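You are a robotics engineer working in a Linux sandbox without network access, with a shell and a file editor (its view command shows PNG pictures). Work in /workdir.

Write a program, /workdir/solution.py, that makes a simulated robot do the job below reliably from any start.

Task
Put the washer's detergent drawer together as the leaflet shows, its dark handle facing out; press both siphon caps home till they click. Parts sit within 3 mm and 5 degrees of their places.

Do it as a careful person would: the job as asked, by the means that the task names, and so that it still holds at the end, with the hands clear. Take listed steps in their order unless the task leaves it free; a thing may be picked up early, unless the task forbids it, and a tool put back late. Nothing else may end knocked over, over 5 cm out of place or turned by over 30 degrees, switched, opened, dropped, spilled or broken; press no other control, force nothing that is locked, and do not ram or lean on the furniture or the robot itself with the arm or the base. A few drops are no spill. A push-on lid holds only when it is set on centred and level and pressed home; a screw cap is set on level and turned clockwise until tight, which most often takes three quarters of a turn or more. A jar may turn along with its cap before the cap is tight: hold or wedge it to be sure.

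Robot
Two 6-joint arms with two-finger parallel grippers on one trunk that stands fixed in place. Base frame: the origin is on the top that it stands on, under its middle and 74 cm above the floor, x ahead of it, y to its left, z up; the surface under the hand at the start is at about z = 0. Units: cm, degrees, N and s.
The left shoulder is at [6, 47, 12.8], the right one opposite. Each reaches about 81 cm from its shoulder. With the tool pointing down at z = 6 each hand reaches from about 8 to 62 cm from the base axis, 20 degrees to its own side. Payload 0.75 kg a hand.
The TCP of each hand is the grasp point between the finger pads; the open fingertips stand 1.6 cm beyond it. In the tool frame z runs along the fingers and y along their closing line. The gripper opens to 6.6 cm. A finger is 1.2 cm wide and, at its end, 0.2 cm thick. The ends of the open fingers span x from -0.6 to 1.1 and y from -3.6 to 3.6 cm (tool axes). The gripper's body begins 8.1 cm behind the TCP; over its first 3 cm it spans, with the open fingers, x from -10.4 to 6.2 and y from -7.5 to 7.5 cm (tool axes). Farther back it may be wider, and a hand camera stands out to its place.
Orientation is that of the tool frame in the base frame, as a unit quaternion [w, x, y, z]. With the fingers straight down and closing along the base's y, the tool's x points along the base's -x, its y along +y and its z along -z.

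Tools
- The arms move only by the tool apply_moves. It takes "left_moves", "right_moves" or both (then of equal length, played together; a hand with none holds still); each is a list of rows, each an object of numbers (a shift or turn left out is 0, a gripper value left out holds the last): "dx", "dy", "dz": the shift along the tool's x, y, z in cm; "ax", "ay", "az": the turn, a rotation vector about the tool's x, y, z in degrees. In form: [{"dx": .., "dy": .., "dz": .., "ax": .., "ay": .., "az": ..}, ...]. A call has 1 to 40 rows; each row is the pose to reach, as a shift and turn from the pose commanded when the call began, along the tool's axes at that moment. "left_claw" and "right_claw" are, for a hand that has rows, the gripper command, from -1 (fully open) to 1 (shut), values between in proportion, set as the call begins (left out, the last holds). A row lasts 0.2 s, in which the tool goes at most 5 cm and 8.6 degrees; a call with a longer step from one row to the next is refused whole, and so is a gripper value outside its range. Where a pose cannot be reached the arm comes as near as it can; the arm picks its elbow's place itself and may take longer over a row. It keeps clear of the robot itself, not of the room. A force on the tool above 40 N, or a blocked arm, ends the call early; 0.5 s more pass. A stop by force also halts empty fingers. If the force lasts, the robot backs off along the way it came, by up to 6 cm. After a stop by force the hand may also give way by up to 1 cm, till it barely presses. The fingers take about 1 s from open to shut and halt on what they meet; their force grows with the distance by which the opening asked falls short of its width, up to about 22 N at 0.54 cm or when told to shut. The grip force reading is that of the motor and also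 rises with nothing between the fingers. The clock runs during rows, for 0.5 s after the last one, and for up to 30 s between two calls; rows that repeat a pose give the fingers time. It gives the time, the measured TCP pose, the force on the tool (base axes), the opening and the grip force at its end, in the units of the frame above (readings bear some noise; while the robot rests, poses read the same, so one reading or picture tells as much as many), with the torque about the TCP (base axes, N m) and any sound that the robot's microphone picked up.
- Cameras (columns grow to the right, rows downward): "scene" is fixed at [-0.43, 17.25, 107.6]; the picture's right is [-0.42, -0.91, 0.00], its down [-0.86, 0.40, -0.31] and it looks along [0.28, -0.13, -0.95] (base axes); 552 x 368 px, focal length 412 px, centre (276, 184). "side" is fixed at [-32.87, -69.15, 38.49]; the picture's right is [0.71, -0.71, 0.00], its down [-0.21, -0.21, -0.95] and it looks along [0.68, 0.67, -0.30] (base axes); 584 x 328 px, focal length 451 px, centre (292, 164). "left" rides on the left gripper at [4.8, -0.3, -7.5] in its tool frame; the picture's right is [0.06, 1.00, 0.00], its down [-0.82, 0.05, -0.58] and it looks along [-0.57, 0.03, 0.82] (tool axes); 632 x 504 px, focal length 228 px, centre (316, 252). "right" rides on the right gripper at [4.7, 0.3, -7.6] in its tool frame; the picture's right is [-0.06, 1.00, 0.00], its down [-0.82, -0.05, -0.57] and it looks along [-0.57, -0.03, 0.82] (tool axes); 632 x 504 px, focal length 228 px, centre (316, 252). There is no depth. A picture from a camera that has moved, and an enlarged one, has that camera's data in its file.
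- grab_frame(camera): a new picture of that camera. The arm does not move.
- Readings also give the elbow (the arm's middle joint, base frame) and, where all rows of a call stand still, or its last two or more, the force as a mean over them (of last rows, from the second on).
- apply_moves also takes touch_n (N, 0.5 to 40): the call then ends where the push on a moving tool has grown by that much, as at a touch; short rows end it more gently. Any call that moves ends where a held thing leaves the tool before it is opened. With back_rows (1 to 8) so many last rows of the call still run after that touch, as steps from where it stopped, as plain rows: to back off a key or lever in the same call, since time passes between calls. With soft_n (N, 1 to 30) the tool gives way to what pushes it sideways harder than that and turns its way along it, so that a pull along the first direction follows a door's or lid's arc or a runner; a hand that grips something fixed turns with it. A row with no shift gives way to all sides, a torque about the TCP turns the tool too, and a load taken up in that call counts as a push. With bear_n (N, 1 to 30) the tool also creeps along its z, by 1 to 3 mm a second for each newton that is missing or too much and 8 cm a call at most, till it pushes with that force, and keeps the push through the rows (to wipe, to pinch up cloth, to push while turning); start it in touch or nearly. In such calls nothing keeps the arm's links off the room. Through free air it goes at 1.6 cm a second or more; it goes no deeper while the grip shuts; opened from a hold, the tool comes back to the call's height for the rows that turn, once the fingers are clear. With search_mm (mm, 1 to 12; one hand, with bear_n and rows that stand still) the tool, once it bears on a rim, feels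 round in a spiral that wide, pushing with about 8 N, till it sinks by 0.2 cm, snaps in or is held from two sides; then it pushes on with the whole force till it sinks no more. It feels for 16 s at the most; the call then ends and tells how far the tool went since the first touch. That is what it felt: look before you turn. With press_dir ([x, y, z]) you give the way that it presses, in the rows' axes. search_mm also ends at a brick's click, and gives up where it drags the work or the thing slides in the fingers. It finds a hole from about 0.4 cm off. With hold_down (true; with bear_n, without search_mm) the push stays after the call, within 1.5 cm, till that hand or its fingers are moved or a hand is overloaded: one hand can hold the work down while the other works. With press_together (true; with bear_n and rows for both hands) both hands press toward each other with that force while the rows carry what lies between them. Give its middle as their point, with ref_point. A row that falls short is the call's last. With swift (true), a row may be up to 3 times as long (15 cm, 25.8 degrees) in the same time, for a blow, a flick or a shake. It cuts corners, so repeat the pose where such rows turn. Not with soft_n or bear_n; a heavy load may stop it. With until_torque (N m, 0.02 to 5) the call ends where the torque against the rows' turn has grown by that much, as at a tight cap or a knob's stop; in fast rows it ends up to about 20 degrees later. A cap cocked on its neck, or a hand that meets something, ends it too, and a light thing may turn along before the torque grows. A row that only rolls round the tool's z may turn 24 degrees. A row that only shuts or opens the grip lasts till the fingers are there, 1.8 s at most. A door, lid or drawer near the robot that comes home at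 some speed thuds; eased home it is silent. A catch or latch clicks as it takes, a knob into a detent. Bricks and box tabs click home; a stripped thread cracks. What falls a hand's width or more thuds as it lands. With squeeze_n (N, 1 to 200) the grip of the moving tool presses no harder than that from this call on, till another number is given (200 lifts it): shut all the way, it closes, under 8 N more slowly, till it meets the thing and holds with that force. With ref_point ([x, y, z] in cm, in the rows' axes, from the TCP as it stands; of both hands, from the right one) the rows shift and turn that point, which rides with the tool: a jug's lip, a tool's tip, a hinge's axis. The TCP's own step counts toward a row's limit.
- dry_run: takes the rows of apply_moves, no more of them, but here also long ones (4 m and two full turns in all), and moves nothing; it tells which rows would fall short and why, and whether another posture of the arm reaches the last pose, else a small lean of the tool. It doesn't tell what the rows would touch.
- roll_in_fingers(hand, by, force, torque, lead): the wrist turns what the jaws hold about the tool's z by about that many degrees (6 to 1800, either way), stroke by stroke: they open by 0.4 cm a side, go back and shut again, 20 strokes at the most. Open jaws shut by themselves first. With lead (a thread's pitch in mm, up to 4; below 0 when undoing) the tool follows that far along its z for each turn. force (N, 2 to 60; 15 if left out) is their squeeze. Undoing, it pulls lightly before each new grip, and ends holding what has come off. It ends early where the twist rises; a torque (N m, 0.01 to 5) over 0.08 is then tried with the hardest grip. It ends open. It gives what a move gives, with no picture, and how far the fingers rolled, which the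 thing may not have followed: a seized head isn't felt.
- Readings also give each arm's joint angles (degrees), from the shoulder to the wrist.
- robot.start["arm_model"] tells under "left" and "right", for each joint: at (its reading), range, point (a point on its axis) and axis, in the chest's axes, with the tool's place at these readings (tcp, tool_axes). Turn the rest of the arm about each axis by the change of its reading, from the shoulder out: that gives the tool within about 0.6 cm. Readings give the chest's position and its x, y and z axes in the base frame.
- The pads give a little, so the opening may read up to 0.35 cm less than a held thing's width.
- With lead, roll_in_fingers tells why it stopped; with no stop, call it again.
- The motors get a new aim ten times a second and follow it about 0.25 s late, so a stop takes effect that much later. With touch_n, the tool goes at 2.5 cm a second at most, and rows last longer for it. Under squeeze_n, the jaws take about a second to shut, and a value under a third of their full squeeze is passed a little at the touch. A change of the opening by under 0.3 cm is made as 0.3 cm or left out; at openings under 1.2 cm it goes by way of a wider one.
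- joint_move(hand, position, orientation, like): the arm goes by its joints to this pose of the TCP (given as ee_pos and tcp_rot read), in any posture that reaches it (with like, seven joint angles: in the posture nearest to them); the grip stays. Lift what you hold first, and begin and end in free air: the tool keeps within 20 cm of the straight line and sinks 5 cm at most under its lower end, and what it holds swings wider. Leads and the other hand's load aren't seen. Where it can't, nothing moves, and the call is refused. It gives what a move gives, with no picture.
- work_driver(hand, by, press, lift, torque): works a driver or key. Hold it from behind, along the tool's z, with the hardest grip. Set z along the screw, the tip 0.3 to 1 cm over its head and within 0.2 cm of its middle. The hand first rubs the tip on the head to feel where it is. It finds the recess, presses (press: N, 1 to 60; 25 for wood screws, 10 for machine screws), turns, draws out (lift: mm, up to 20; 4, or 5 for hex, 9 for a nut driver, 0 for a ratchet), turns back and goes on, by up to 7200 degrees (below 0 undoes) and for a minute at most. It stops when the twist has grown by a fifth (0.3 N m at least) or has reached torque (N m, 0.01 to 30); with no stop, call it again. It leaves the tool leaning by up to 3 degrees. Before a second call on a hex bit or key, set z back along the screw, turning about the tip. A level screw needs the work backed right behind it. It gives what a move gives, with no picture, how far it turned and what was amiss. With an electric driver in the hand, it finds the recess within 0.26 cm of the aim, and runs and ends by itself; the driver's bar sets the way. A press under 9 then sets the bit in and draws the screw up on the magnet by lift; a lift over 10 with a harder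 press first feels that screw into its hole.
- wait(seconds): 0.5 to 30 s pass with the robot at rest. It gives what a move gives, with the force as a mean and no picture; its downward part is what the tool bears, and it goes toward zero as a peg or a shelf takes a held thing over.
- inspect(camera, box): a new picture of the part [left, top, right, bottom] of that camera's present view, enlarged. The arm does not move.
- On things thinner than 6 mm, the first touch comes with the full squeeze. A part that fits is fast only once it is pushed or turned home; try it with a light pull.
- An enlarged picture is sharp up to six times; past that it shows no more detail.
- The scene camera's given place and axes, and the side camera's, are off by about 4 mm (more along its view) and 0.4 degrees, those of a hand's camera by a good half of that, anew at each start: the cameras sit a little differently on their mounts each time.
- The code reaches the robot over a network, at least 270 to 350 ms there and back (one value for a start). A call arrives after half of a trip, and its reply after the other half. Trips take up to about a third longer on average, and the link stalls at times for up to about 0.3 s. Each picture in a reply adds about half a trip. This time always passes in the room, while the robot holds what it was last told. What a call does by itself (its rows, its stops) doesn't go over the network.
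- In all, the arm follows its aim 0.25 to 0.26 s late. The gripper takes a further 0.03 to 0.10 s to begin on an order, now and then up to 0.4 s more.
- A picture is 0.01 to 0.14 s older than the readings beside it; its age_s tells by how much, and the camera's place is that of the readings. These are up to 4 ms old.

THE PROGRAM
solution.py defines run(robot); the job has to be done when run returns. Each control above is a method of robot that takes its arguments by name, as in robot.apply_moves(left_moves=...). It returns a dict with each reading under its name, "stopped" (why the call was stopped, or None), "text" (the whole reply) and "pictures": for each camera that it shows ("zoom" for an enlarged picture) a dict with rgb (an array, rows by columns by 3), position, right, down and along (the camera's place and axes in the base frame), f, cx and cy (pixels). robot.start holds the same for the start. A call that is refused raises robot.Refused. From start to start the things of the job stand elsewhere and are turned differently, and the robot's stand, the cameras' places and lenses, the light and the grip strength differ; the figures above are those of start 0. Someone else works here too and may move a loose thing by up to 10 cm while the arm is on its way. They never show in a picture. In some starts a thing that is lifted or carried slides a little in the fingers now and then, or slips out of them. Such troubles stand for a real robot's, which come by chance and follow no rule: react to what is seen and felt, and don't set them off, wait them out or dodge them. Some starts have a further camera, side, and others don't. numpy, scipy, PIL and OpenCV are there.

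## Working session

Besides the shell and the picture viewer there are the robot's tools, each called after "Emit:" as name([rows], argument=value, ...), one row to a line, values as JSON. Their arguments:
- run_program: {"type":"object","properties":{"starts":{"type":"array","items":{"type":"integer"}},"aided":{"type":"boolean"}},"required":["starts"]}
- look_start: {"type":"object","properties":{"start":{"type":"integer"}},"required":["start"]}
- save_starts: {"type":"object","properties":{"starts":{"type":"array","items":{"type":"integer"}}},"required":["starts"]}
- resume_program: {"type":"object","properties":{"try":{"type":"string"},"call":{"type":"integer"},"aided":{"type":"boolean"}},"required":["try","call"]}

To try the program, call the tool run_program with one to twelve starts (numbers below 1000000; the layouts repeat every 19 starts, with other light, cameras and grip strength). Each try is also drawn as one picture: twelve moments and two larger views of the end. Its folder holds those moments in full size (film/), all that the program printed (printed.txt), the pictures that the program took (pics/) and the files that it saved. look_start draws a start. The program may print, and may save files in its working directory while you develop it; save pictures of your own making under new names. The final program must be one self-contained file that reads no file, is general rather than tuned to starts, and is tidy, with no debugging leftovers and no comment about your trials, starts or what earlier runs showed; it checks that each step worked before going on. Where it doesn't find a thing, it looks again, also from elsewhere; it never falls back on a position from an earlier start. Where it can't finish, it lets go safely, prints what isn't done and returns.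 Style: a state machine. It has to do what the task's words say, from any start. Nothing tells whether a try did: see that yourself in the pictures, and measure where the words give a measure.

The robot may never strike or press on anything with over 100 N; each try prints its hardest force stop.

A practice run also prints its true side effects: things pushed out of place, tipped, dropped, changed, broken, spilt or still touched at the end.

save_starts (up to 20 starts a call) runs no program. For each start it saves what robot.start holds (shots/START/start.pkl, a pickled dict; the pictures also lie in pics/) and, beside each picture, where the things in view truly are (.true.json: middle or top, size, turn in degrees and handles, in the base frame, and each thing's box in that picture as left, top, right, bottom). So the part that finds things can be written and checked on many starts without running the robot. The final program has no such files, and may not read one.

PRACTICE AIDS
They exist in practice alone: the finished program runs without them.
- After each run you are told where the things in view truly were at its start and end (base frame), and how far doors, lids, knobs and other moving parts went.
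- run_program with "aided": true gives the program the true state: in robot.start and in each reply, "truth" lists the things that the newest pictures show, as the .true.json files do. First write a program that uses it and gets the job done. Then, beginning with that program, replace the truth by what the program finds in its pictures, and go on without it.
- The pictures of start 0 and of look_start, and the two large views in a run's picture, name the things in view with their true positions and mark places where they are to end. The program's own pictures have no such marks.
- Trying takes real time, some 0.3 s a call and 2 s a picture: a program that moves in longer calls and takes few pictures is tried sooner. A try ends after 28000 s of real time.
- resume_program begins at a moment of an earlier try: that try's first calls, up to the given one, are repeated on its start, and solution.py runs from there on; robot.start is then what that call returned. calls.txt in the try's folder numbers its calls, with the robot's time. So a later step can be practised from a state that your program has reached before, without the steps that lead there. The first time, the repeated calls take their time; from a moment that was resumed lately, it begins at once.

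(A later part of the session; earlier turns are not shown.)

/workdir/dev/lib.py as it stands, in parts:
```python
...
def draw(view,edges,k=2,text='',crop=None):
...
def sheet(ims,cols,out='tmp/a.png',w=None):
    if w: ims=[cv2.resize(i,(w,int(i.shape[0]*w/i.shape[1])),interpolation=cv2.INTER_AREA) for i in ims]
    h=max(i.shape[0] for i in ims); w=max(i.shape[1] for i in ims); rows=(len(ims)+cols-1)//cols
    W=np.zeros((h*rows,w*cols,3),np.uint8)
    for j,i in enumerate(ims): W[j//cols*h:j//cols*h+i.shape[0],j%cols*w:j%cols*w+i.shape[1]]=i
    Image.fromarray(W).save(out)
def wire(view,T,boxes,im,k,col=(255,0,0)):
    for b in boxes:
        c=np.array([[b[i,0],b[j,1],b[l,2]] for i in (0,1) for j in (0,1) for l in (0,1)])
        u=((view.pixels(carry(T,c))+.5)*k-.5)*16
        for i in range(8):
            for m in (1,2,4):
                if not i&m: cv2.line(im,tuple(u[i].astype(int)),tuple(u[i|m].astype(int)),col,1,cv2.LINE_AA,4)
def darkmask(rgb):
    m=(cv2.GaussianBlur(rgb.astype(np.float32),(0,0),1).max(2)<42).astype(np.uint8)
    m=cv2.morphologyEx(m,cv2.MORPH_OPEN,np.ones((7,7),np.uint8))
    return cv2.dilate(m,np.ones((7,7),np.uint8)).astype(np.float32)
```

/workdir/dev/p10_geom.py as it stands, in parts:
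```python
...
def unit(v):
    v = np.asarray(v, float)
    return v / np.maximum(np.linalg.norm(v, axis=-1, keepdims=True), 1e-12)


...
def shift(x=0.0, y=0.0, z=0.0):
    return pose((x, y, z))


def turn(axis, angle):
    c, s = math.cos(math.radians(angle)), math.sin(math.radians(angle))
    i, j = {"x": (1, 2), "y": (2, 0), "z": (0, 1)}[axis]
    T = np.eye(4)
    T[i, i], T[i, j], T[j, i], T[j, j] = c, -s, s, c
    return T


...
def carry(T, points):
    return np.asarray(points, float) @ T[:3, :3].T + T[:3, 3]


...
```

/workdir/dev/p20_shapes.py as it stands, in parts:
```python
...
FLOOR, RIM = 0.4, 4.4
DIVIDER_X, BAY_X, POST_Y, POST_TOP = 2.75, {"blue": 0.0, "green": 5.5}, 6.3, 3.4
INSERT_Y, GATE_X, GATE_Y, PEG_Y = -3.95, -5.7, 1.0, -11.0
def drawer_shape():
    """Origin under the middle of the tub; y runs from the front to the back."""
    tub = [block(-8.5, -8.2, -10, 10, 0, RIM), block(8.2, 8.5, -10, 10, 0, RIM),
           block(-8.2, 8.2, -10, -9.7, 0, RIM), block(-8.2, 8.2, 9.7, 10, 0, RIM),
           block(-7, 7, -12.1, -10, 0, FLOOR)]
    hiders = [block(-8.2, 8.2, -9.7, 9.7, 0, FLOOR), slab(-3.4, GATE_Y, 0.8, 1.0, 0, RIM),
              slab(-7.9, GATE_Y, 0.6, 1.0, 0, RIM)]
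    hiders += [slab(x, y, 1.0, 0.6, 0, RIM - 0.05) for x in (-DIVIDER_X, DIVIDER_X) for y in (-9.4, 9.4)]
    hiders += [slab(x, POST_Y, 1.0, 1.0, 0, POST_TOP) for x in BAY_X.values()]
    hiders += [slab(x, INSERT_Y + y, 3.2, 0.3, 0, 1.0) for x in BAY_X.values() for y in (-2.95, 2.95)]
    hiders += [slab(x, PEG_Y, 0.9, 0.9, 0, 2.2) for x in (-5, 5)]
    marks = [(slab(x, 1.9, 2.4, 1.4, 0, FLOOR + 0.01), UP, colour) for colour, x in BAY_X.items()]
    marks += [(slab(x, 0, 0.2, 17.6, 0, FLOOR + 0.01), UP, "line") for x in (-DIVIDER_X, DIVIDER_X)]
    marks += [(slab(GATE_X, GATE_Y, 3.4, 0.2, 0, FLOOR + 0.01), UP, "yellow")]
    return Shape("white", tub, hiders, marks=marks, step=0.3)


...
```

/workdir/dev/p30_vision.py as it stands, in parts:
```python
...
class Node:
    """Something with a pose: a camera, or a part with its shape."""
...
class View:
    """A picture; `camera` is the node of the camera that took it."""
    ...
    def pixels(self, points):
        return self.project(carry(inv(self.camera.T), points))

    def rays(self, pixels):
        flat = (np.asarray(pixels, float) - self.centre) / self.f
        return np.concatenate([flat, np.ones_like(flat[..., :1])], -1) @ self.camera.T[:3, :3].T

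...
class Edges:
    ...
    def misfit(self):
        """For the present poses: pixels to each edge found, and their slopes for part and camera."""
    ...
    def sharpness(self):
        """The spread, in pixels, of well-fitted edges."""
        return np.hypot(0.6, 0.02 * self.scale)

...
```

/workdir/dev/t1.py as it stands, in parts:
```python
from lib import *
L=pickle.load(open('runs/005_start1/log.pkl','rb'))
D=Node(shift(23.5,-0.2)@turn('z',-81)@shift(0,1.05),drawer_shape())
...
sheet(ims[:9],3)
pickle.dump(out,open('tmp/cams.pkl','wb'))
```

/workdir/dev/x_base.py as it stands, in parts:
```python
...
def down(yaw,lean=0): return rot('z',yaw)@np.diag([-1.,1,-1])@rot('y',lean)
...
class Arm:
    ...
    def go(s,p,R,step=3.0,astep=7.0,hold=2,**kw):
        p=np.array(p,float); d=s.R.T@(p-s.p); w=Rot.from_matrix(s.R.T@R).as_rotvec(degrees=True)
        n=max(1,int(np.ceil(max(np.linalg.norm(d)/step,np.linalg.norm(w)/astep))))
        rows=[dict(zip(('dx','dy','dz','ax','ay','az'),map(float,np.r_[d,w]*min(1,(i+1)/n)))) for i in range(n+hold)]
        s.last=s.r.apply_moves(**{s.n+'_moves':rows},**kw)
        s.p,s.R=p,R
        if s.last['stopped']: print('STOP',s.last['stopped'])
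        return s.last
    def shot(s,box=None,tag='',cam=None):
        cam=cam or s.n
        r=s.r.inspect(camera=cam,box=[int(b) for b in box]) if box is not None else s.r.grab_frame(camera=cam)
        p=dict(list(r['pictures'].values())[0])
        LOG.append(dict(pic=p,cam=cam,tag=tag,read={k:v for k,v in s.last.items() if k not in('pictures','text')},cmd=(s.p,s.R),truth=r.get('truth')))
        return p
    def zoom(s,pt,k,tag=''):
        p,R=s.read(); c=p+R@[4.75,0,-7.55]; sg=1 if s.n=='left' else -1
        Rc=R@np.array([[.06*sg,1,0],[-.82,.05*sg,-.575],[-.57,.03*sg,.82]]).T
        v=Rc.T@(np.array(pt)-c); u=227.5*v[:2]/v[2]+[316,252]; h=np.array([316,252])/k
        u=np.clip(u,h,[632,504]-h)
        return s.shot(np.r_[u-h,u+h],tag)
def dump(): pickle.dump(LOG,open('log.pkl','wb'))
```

View /workdir/tmp/a.png

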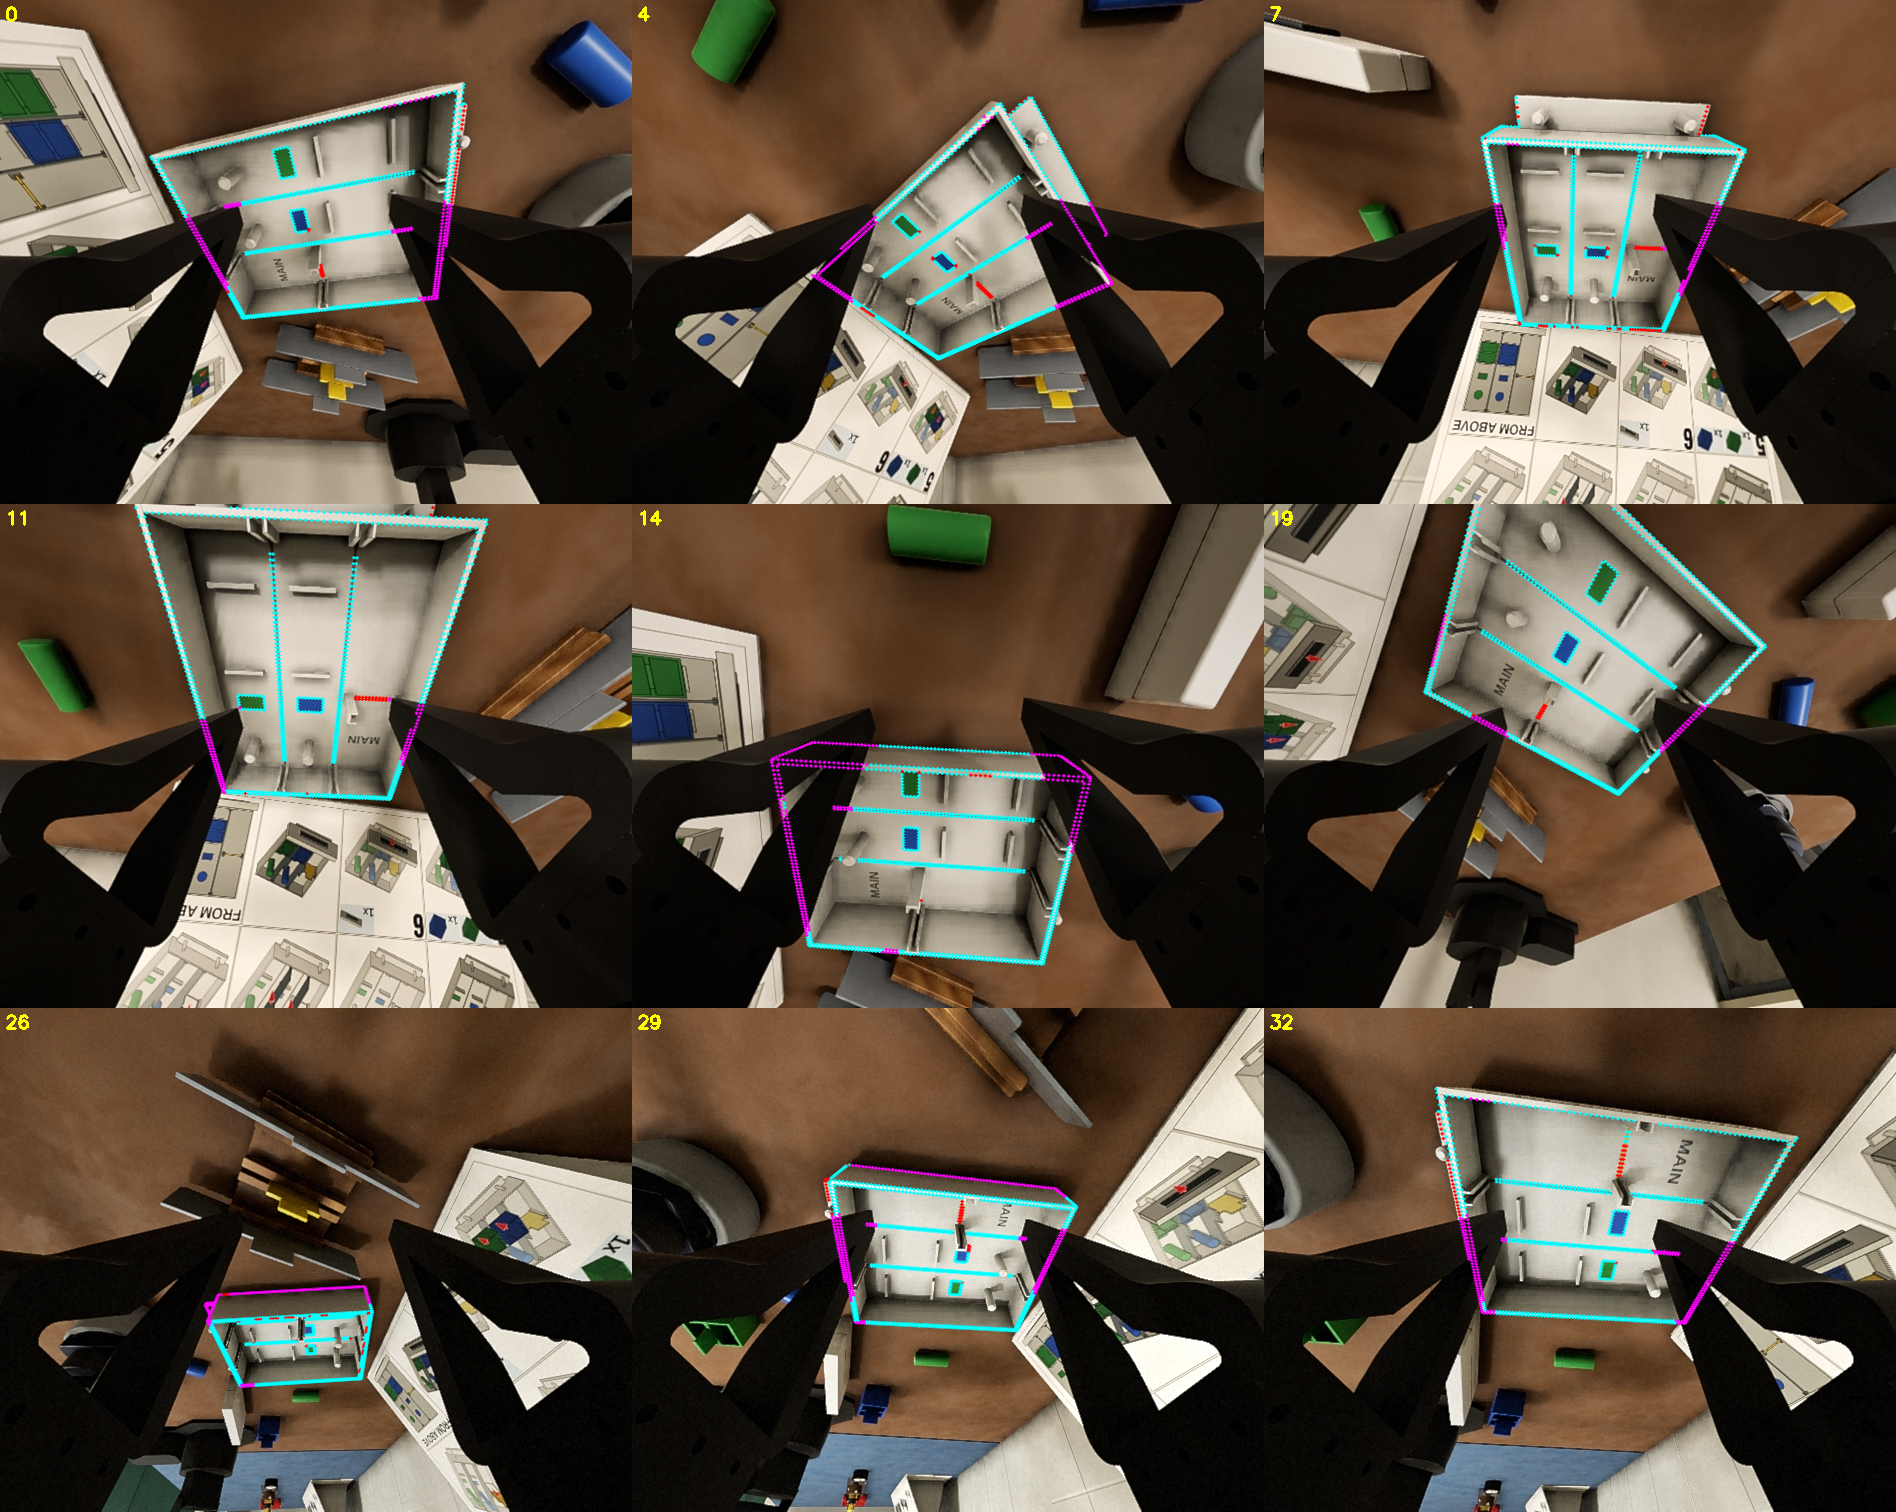

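```bash
cd /workdir; cat > dev/t2.py <<'E'
from lib import *
L=pickle.load(open('runs/005_start1/log.pkl','rb'))
cams=pickle.load(open('tmp/cams.pkl','rb'))
D=Node(shift(23.5,-0.2)@turn('z',-81)@shift(0,1.05),drawer_shape())
groups={0:[0,1,2,3],4:[4,5,6],7:[7,8,9,10],11:[11,12,13],14:[14,15,16,17,18],19:[19],29:[29,30,31],32:[32],33:[33]}
E=[];nodes=[];V={}
for g,ids in groups.items():
    n=Node(cams[g]); vs=[View(L[i]['pic'],n,blind=darkmask(L[i]['pic']['rgb'])) for i in ids]
    ed,cov=fit([(v,D) for v in vs],[Tie(n,1,4)],reach=8)
    E+=ed; nodes.append(n); V.update(zip(ids,vs))
def bundle(E,nodes,fixed=(),sym=(0,)):
    keys={};rows=[]
    for e in E:
        if not len(e.p): continue
        miss,bp,bc=e.misfit(); sg=e.sharpness()*1.5
        sh=e.weight*np.exp(-.5*(miss/sg[:,None])**2); j=sh.argmax(1); m=miss[np.arange(len(j)),j]
        for i in np.where(sh.max(1)>0.05)[0]:
            r={}
            for ax in range(3):
                val=e.p[i,ax]
                same=np.sum(np.abs(e.part.shape.edges[0][:,ax]-val)<1e-6)
                k=(str(e.colour[i]),'xyz'[ax],round(float(abs(val) if ax in sym and e.kind[i]!=2 else val),3))
                if k[1:] in fixed or k[2] not in VALS.get(k[:2],()): continue
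                r[keys.setdefault(k,len(keys))]=bp[i,ax]*(np.sign(val) if ax in sym and e.kind[i]!=2 else 1)
            n=e.view.camera if e.view.camera in nodes else e.part
            rows.append((r,nodes.index(n),bc[i] if n is e.view.camera else bp[i],m[i],1/sg[i]))
    J=np.zeros((len(rows),len(keys)+6*len(nodes)));y=np.zeros(len(rows))
    for i,(r,n,bc,m,w) in enumerate(rows):
        for k,v in r.items(): J[i,k]=v*w
        J[i,len(keys)+6*n:len(keys)+6*n+6]=bc*w;y[i]=m*w
    H=J.T@J+np.diag([25.]*len(keys)+[1e-3]*6*len(nodes))
    x=np.linalg.solve(H,J.T@y);sd=np.sqrt(np.diag(np.linalg.inv(H)))
    for k in sorted(keys): print(k,'->',round(k[2]+x[keys[k]],3),'+-',round(sd[keys[k]],3))
VALS={('white','x'):(8.2,7.0),('white','y'):(-9.7,9.7,-12.1),('white','z'):(0,0.4),('line','x'):(-2.85,-2.65,2.65,2.85),('line','z'):(.41,),('blue','z'):(.41,),('green','z'):(.41,),
('blue','x'):(-1.2,1.2),('green','x'):(4.3,6.7),('blue','y'):(1.2,2.6),('green','y'):(1.2,2.6),('yellow','y'):(.9,1.1)}
bundle(E,nodes)
ims=[]
for i in [1,3,6,8,9,10,12,18,30]:
    v=V[i]; im=draw(v,[],1,str(i)); wire(v,D.T,D.shape.solid,im,1); ims.append(im)
sheet(ims,3)
pickle.dump({i:v.camera.T for i,v in V.items()},open('tmp/cams2.pkl','wb'))
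E
python3 dev/t2.py
```

```text
('blue', 'x', -1.2) -> -1.196 +- 0.009
('blue', 'x', 1.2) -> 1.191 +- 0.008
('blue', 'y', 1.2) -> 1.202 +- 0.008
('blue', 'y', 2.6) -> 2.593 +- 0.008
('blue', 'z', 0.41) -> 0.43 +- 0.012
('green', 'x', 4.3) -> 4.32 +- 0.01
('green', 'x', 6.7) -> 6.689 +- 0.015
('green', 'y', 1.2) -> 1.211 +- 0.01
('green', 'y', 2.6) -> 2.593 +- 0.009
('green', 'z', 0.41) -> 0.425 +- 0.016
('line', 'x', -2.85) -> -2.817 +- 0.003
('line', 'x', -2.65) -> -2.59 +- 0.003
('line', 'x', 2.65) -> 2.58 +- 0.003
('line', 'x', 2.85) -> 2.81 +- 0.003
('line', 'z', 0.41) -> 0.425 +- 0.005
('white', 'x', 7.0) -> 6.985 +- 0.009
('white', 'x', 8.2) -> 8.187 +- 0.003
('white', 'y', -12.1) -> -12.128 +- 0.014
('white', 'y', -9.7) -> -9.708 +- 0.003
('white', 'y', 9.7) -> 9.667 +- 0.005
('white', 'z', 0.0) -> 0.143 +- 0.024
('white', 'z', 0.4) -> 0.673 +- 0.042
('yellow', 'y', 0.9) -> 0.891 +- 0.007
('yellow', 'y', 1.1) -> 1.102 +- 0.007
```

View /workdir/tmp/a.png

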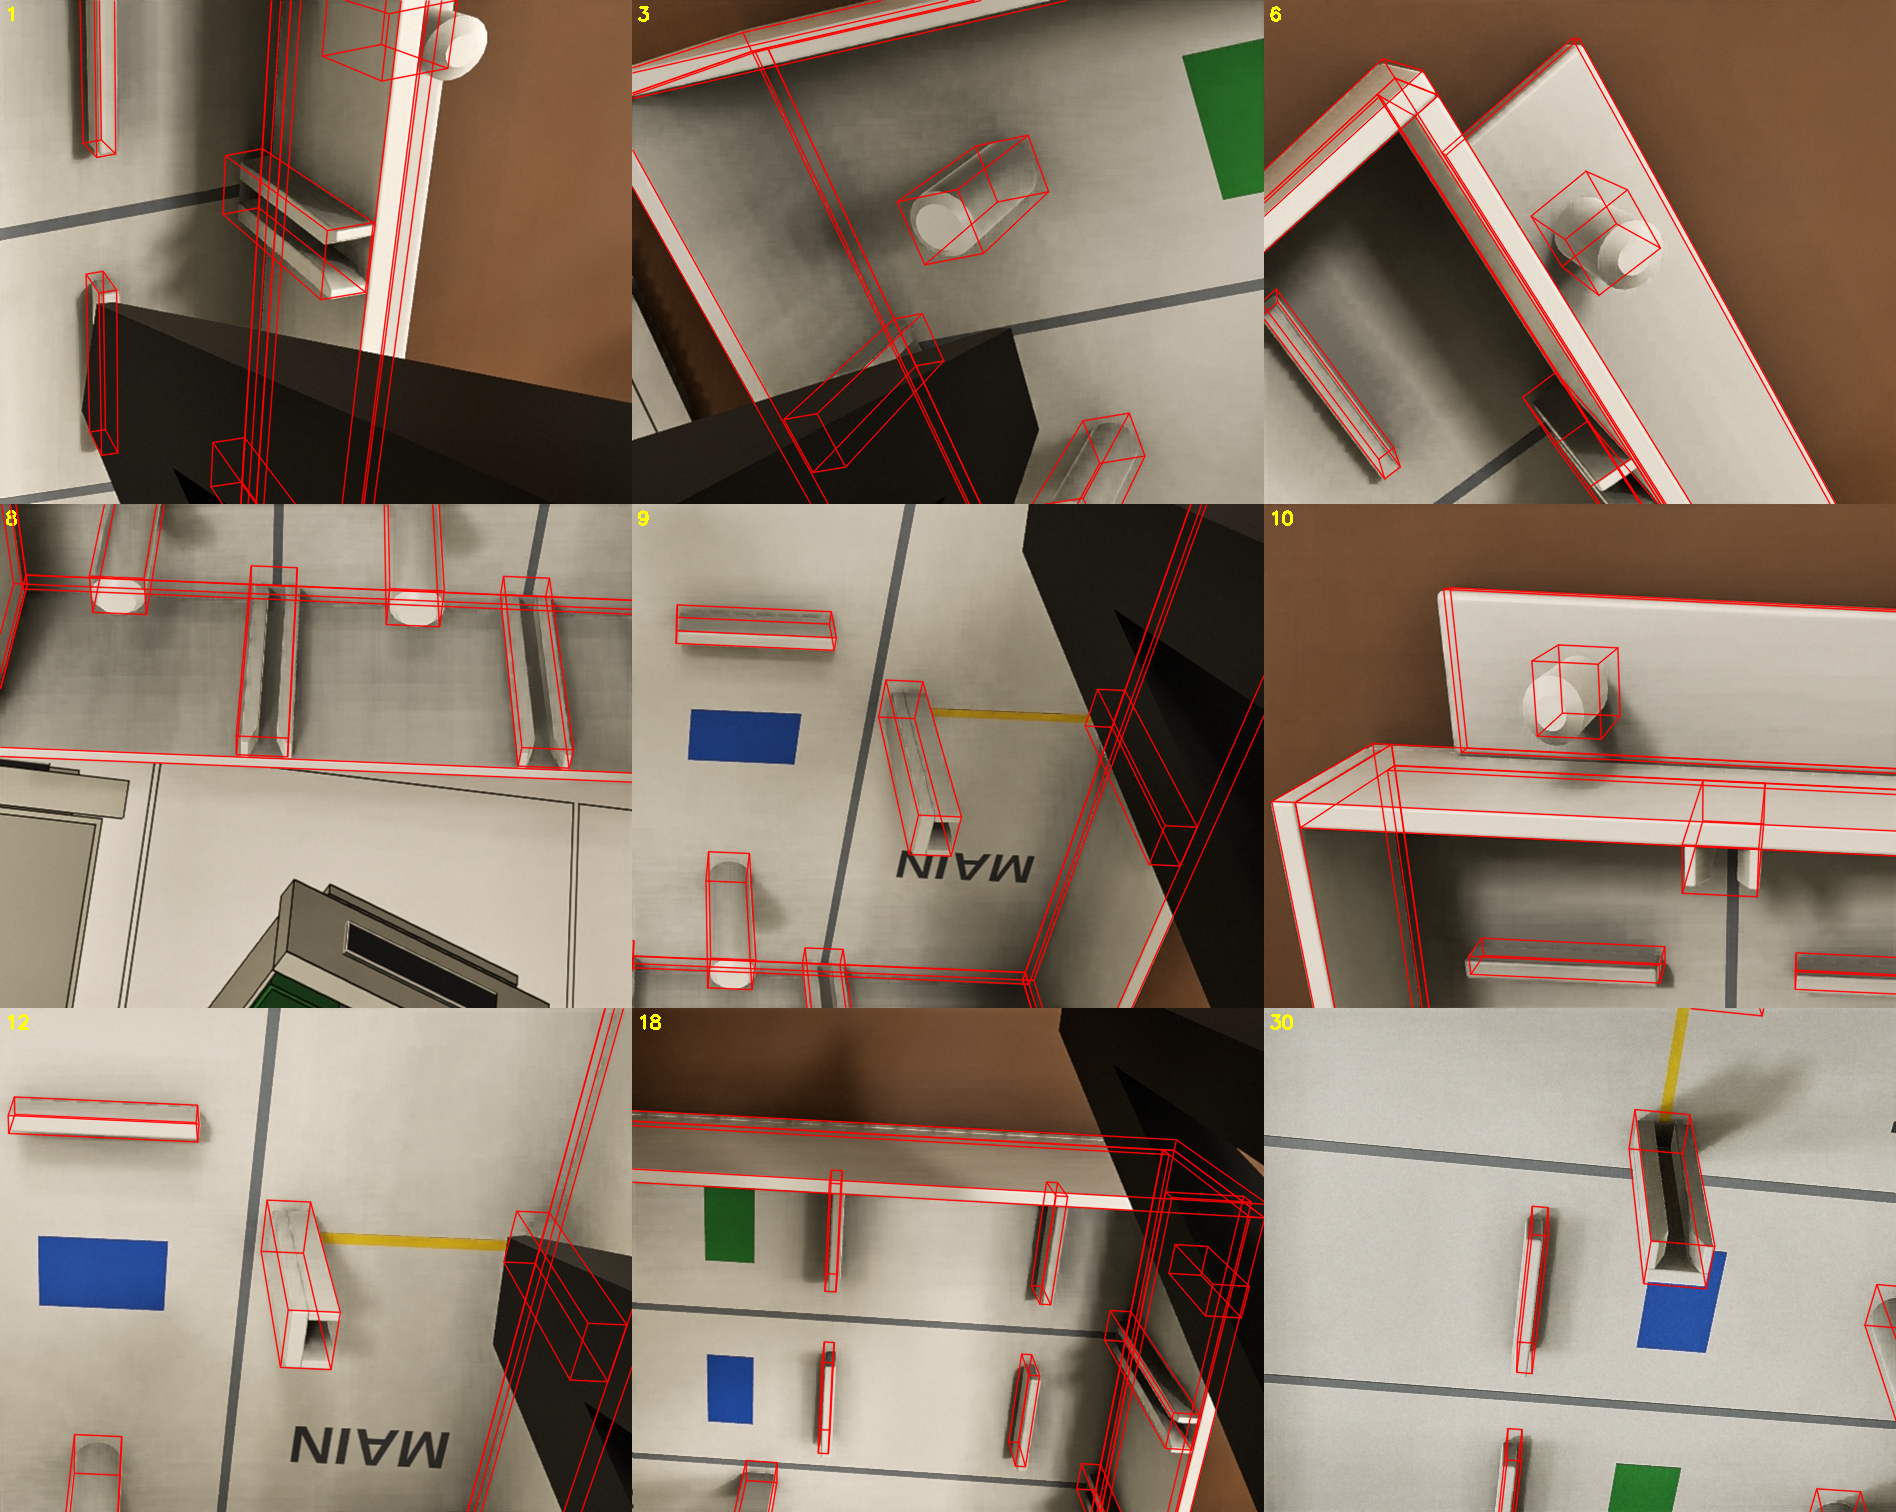

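```bash
cd /workdir; cat >> dev/lib.py <<'E'
def rect(view,T,o,ea,eb,ra,rb,k=120,text='',grid=0.5):
    a=np.arange(ra[0],ra[1],1/k); b=np.arange(rb[1],rb[0],-1/k)
    P=np.array(o,float)+a[None,:,None]*np.array(ea)+b[:,None,None]*np.array(eb)
    u=view.pixels(carry(T,P)).astype(np.float32)
    im=cv2.remap(view.rgb,u,None,cv2.INTER_CUBIC).clip(0,255)
    im=(im*min(4,245/np.percentile(im.max(2),99.5))).clip(0,255).astype(np.uint8)
    ov=im.copy()
    for x in np.arange(np.ceil(ra[0]/grid)*grid,ra[1],grid):
        c=int(round((x-ra[0])*k)); cv2.line(ov,(c,0),(c,im.shape[0]),(255,0,0),1); cv2.putText(im,f'{x:g}',(c+2,im.shape[0]-5),0,0.45,(255,0,255),1)
    for y in np.arange(np.ceil(rb[0]/grid)*grid,rb[1],grid):
        c=int(round((rb[1]-y)*k)); cv2.line(ov,(0,c),(im.shape[1],c),(255,0,0),1); cv2.putText(im,f'{y:g}',(2,c-2),0,0.45,(255,0,255),1)
    im=cv2.addWeighted(im,.7,ov,.3,0)
    cv2.putText(im,text,(40,20),0,0.6,(0,255,255),2)
    return im
def tri(obs,T):
    A=np.zeros((3,3));b=np.zeros(3)
    for v,u in obs:
        d=unit(v.rays(u)); P=np.eye(3)-np.outer(d,d); A+=P; b+=P@v.camera.T[:3,3]
    X=np.linalg.solve(A,b); return carry(inv(T),X),[np.round(v.pixels(X)-u,1).tolist() for v,u in obs]
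E
sed -i 's/DIVIDER_X, BAY_X, POST_Y, POST_TOP = 2.75/DIVIDER_X, BAY_X, POST_Y, POST_TOP = 2.7/; s/slab(x, 0, 0.2, 17.6, 0, FLOOR + 0.01)/slab(x, 0, 0.23, 17.6, 0, FLOOR + 0.01)/; s/FLOOR + 0.01/FLOOR + 0.02/; s/block(-7, 7, -12.1, -10, 0, FLOOR)/block(-7, 7, -12.1, -10, 0, 0.6)/' dev/p20_shapes.py; python3 dev/t2.py | tail -8; cat > dev/t3.py <<'E'
from lib import *
L=pickle.load(open('runs/005_start1/log.pkl','rb'))
cams=pickle.load(open('tmp/cams2.pkl','rb'))
T=shift(23.5,-0.2)@turn('z',-81)@shift(0,1.05)
V={i:View(L[i]['pic'],Node(c)) for i,c in cams.items()}
print('peg',tri([(V[1],(463,41)),(V[6],(357,262)),(V[10],(288,213))],T))
print('postg',tri([(V[3],(306,228)),(V[8],(119,94))],T))
X,Y,Z=np.eye(3)
ims=[rect(V[12],T,(0,0,4.4),X,Y,(-5,-2),(-.5,2.5),150,'gate 12'),rect(V[30],T,(0,0,4.4),X,Y,(-5,-2),(-.5,2.5),150,'gate 30'),rect(V[31],T,(0,0,4.4),X,Y,(-9,-6),(-.5,2.5),150,'gate 31'),
rect(V[1],T,(0,0,4.4),X,Y,(1.2,4.2),(-11,-8),150,'slot 1'),rect(V[8],T,(0,9.1,0),X,Z,(1.2,4.2),(2,5),150,'slot 8'),
rect(V[6],T,(0,0,2.6),X,Y,(3.5,6.5),(-12.5,-9.5),150,'peg'),rect(V[3],T,(0,0,3.4),X,Y,(4,7),(5,8),150,'post'),
rect(V[18],T,(0,0,1.0),X,Y,(-1,2),(-8.5,-5.5),150,'rib18'),rect(V[10],T,(0,0,1.0),X,Y,(5,8),(-8.5,-5.5),150,'rib10'),rect(V[12],T,(0,0,1.0),X,Y,(-1,2),(-2.5,.5),150,'rib12'),rect(V[30],T,(0,0,1.0),X,Y,(-1,2),(-2.5,.5),150,'rib30'),rect(V[1],T,(0,0,1.0),X,Y,(3,6),(-8.5,-5.5),150,'rib1')]
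sheet(ims,4)
E
python3 dev/t3.py
```

```text
('white', 'x', 7.0) -> 7.016 +- 0.007
('white', 'x', 8.2) -> 8.188 +- 0.003
('white', 'y', -12.1) -> -12.163 +- 0.008
('white', 'y', -9.7) -> -9.708 +- 0.003
('white', 'y', 9.7) -> 9.668 +- 0.005
('white', 'z', 0.0) -> 0.135 +- 0.022
('yellow', 'y', 0.9) -> 0.89 +- 0.007
('yellow', 'y', 1.1) -> 1.1 +- 0.007
peg (array([  5.05, -10.93,   3.34]), [[-7.0, 5.3], [6.2, -5.0], [-3.8, 1.3]])
postg (array([5.49, 6.27, 3.49]), [[-0.1, 0.3], [-0.2, -0.2]])
```

View /workdir/tmp/a.png

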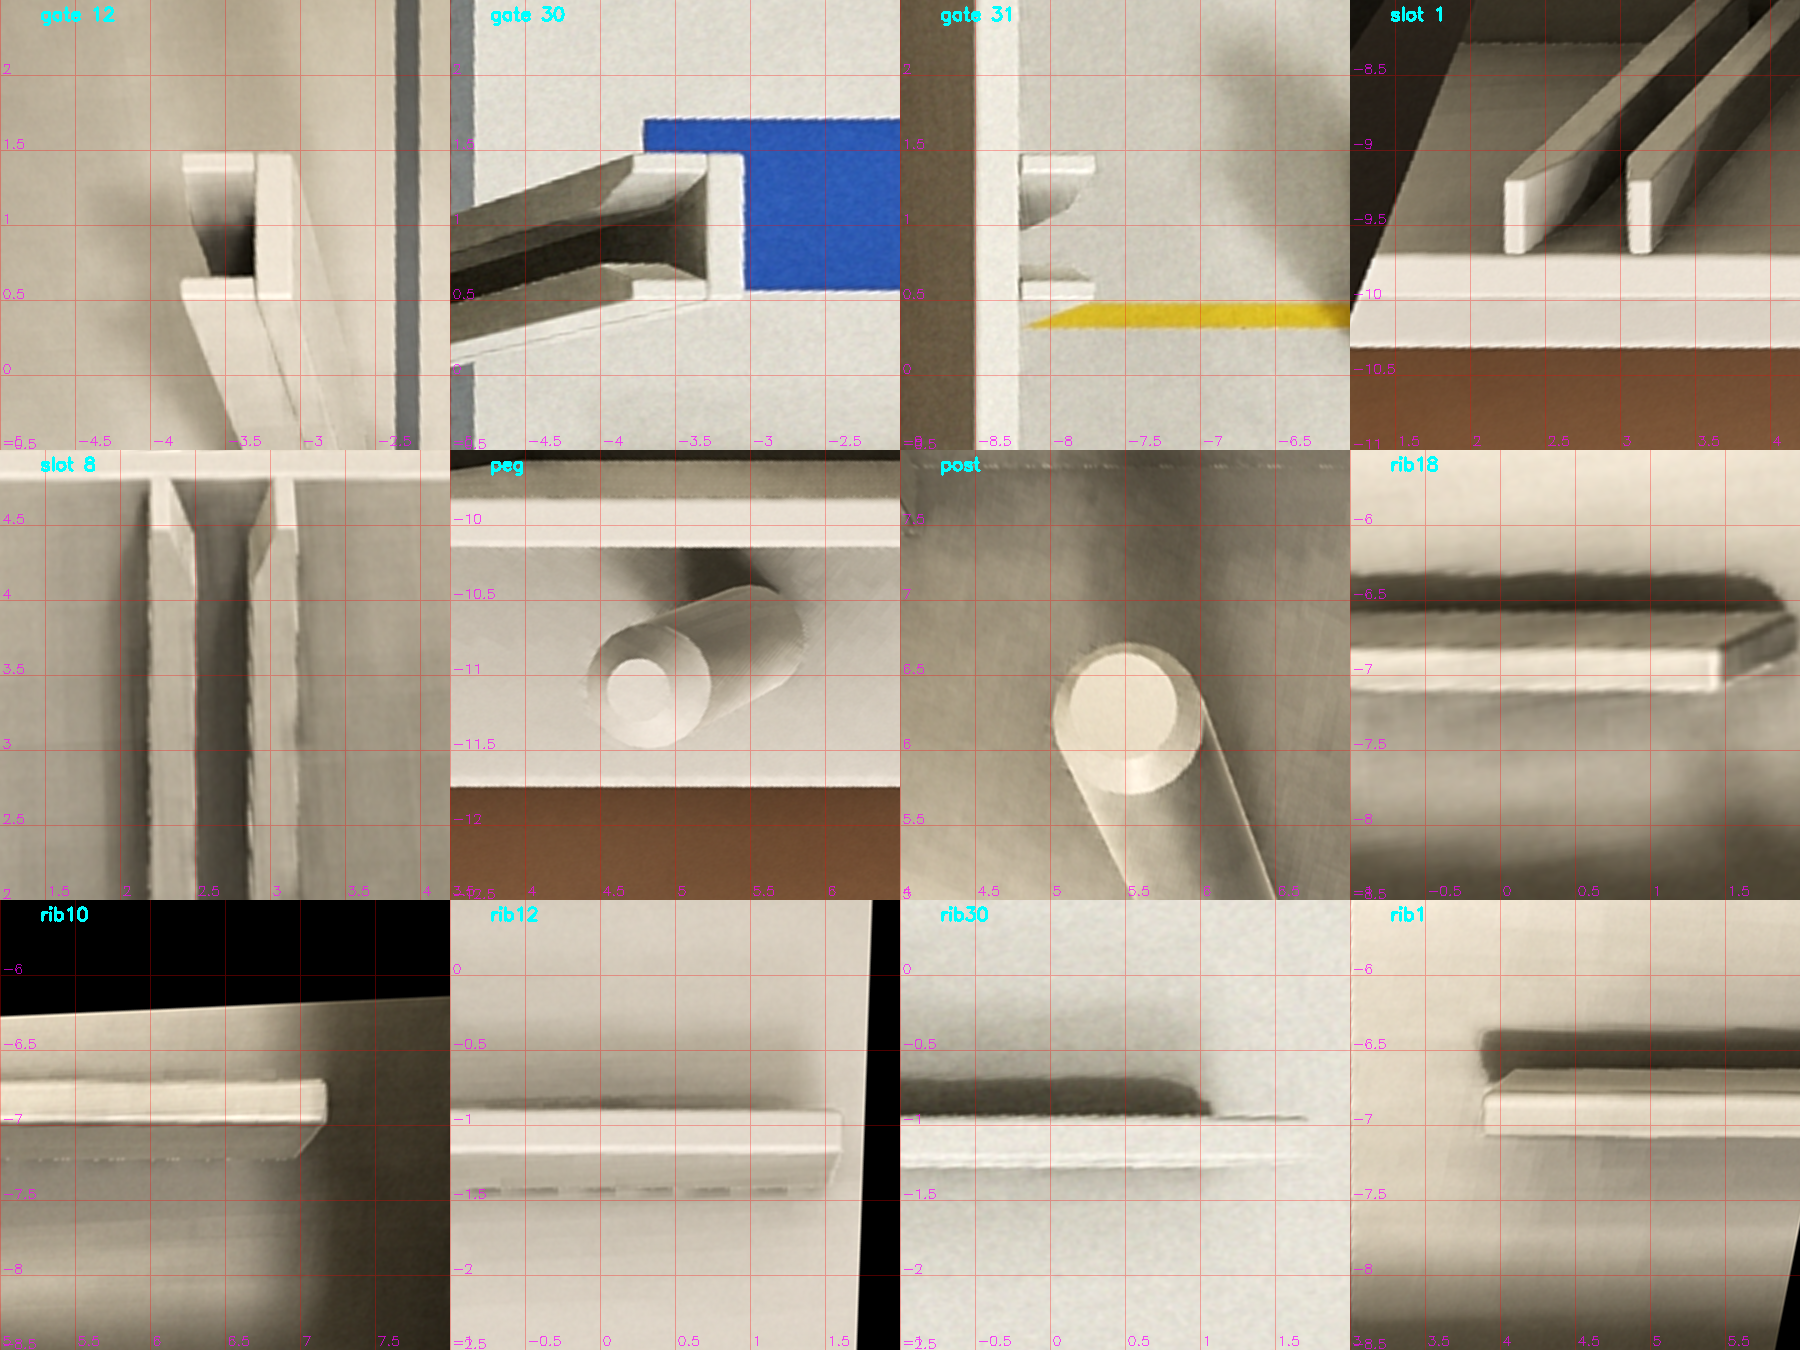

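```bash
cd /workdir; cat dev/x_base.py > solution.py; cat >> solution.py <<'E'
def run(robot):
    a=Arm(robot,'right'); l=Arm(robot,'left')
    a.go([24,-30,22],down(60))
    # green cap from its mouth side and closed side
    a.go([33,-22,9],down(150,10),hold=5); a.shot(); a.zoom([28,-21.5,1],4,'gcap')
    a.go([20,-22,12],down(0,0),hold=5); a.shot(); a.zoom([28,-21.5,1],5,'gcap')
    a.go([22,-22,16],down(90,0))
    a.go([22,-24,11],down(160,10),hold=5); a.shot(); a.zoom([13.5,-24.5,3],1.5,'fascia')
    a.go([16,-24,16],down(90,0))
    a.go([6,-24,12],down(30,0),hold=5); a.shot(); a.zoom([13.5,-24.5,3],1.5,'fascia'); a.zoom([6.6,-10.5,1],6,'bcap')
    a.go([0,-22,12],down(90,0),hold=5); a.shot(); a.zoom([-1.2,-17.5,3],3,'gins');a.zoom([6.6,-10.5,1],6,'bcap')
    a.go([0,-28,9],down(90,10),hold=5); a.shot(); a.zoom([-1.2,-17.5,3],4,'gins');a.zoom([6.6,-10.5,1],6,'bcap')
    a.go([10,-26,16],down(90,0))
    a.go([22,-12,11],down(99,0),hold=5); a.shot(); a.zoom([12,-6,2],5,'peg')
    a.go([24,-30,22],down(60))
    l.go([26,34,10],down(-110,15),hold=5); l.shot(); l.zoom([24.3,27,3],1.6,'div');l.zoom([22.7,22.8,4],4,'gate')
    l.go([22,24,12],down(-110,0),hold=5); l.shot(); l.zoom([22.7,22.8,4],3,'gate')
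    l.go([22,23,12],down(-20,0),hold=5); l.shot(); l.zoom([22.7,22.8,4],3,'gate')
    l.go([13,26,10],down(-20,10),hold=5); l.shot(); l.zoom([22.7,22.8,3],3,'gate')
    l.go([30,40,22],down(-20,0))
    a.shot([195,125,295,220],'s',cam='scene');a.shot([130,140,205,220],'s',cam='scene');a.shot([290,140,390,215],'s',cam='scene');a.shot([270,210,330,270],'s',cam='scene')
    a.shot(None,'side',cam='side')
    dump()
E
cat > dev/sheetlog.py <<'E'
from lib import *
d=sys.argv[1]; L=pickle.load(open(d+'/log.pkl','rb')); ids=eval(sys.argv[2]); cols=int(sys.argv[3]); w=int(sys.argv[4])
ims=[]
for i in ids:
    im=L[i]['pic']['rgb'].copy(); cv2.putText(im,f"{i} {L[i].get('tag','')}",(5,25),0,0.8,(255,255,0),2); ims.append(im)
sheet(ims,cols,w=w)
E
```

```text
(no output)
```

Emit:
run_program(starts=[1])

```text
start 1: the program ran to its end; ended at 68 s after 48 calls; force stops 0; side effects: none; picture: runs/006_start1/film.png
truly, at the start (base frame, cm): detergent drawer body middle [23.5, -0.2, 2.2], turned -81.0 degrees; divider wall middle [24.3, 27.0, 3.7], turned -110.0 degrees; divider wall middle [21.2, 18.5, 3.7], turned -110.0 degrees; liquid gate middle [22.7, 22.8, 3.7], turned -110.0 degrees; softener insert middle [20.2, -37.7, 2.9], turned -6.0 degrees; bleach insert middle [-1.2, -17.5, 2.9], turned 96.0 degrees; drawer fascia middle [13.5, -24.5, 3.0], turned -90.0 degrees; blue siphon cap middle [6.6, -10.5, 1.1], turned -29.0 degrees; green siphon cap middle [28.0, -21.5, 1.1], turned -174.0 degrees; slotted holder middle [22.7, 22.8, 1.1], turned -110.0 degrees; leaflet middle [48.6, 7.3, 13.3], turned -88.0 degrees
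truly, at the end (base frame, cm): detergent drawer body middle [23.5, -0.2, 2.2], turned -81.0 degrees; divider wall middle [24.3, 27.0, 3.7], turned -110.0 degrees; divider wall middle [21.2, 18.5, 3.7], turned -110.0 degrees; liquid gate middle [22.7, 22.8, 3.7], turned -110.0 degrees; softener insert middle [20.2, -37.7, 2.9], turned -6.0 degrees; bleach insert middle [-1.2, -17.5, 2.9], turned 96.0 degrees; drawer fascia middle [13.5, -24.5, 3.0], turned -90.0 degrees; blue siphon cap middle [6.6, -10.5, 1.1], turned -29.0 degrees; green siphon cap middle [28.0, -21.5, 1.1], turned -174.0 degrees; slotted holder middle [22.7, 22.8, 1.1], turned -110.0 degrees; leaflet middle [48.6, 7.3, 13.3], turned -88.0 degrees
```

```bash
cd /workdir; d=$(ls -d runs/* | tail -1); python3 dev/sheetlog.py $d "[i for i,e in enumerate(L) if e['tag'] not in ('','s','side')]" 4 450
```

```text
(no output)
```

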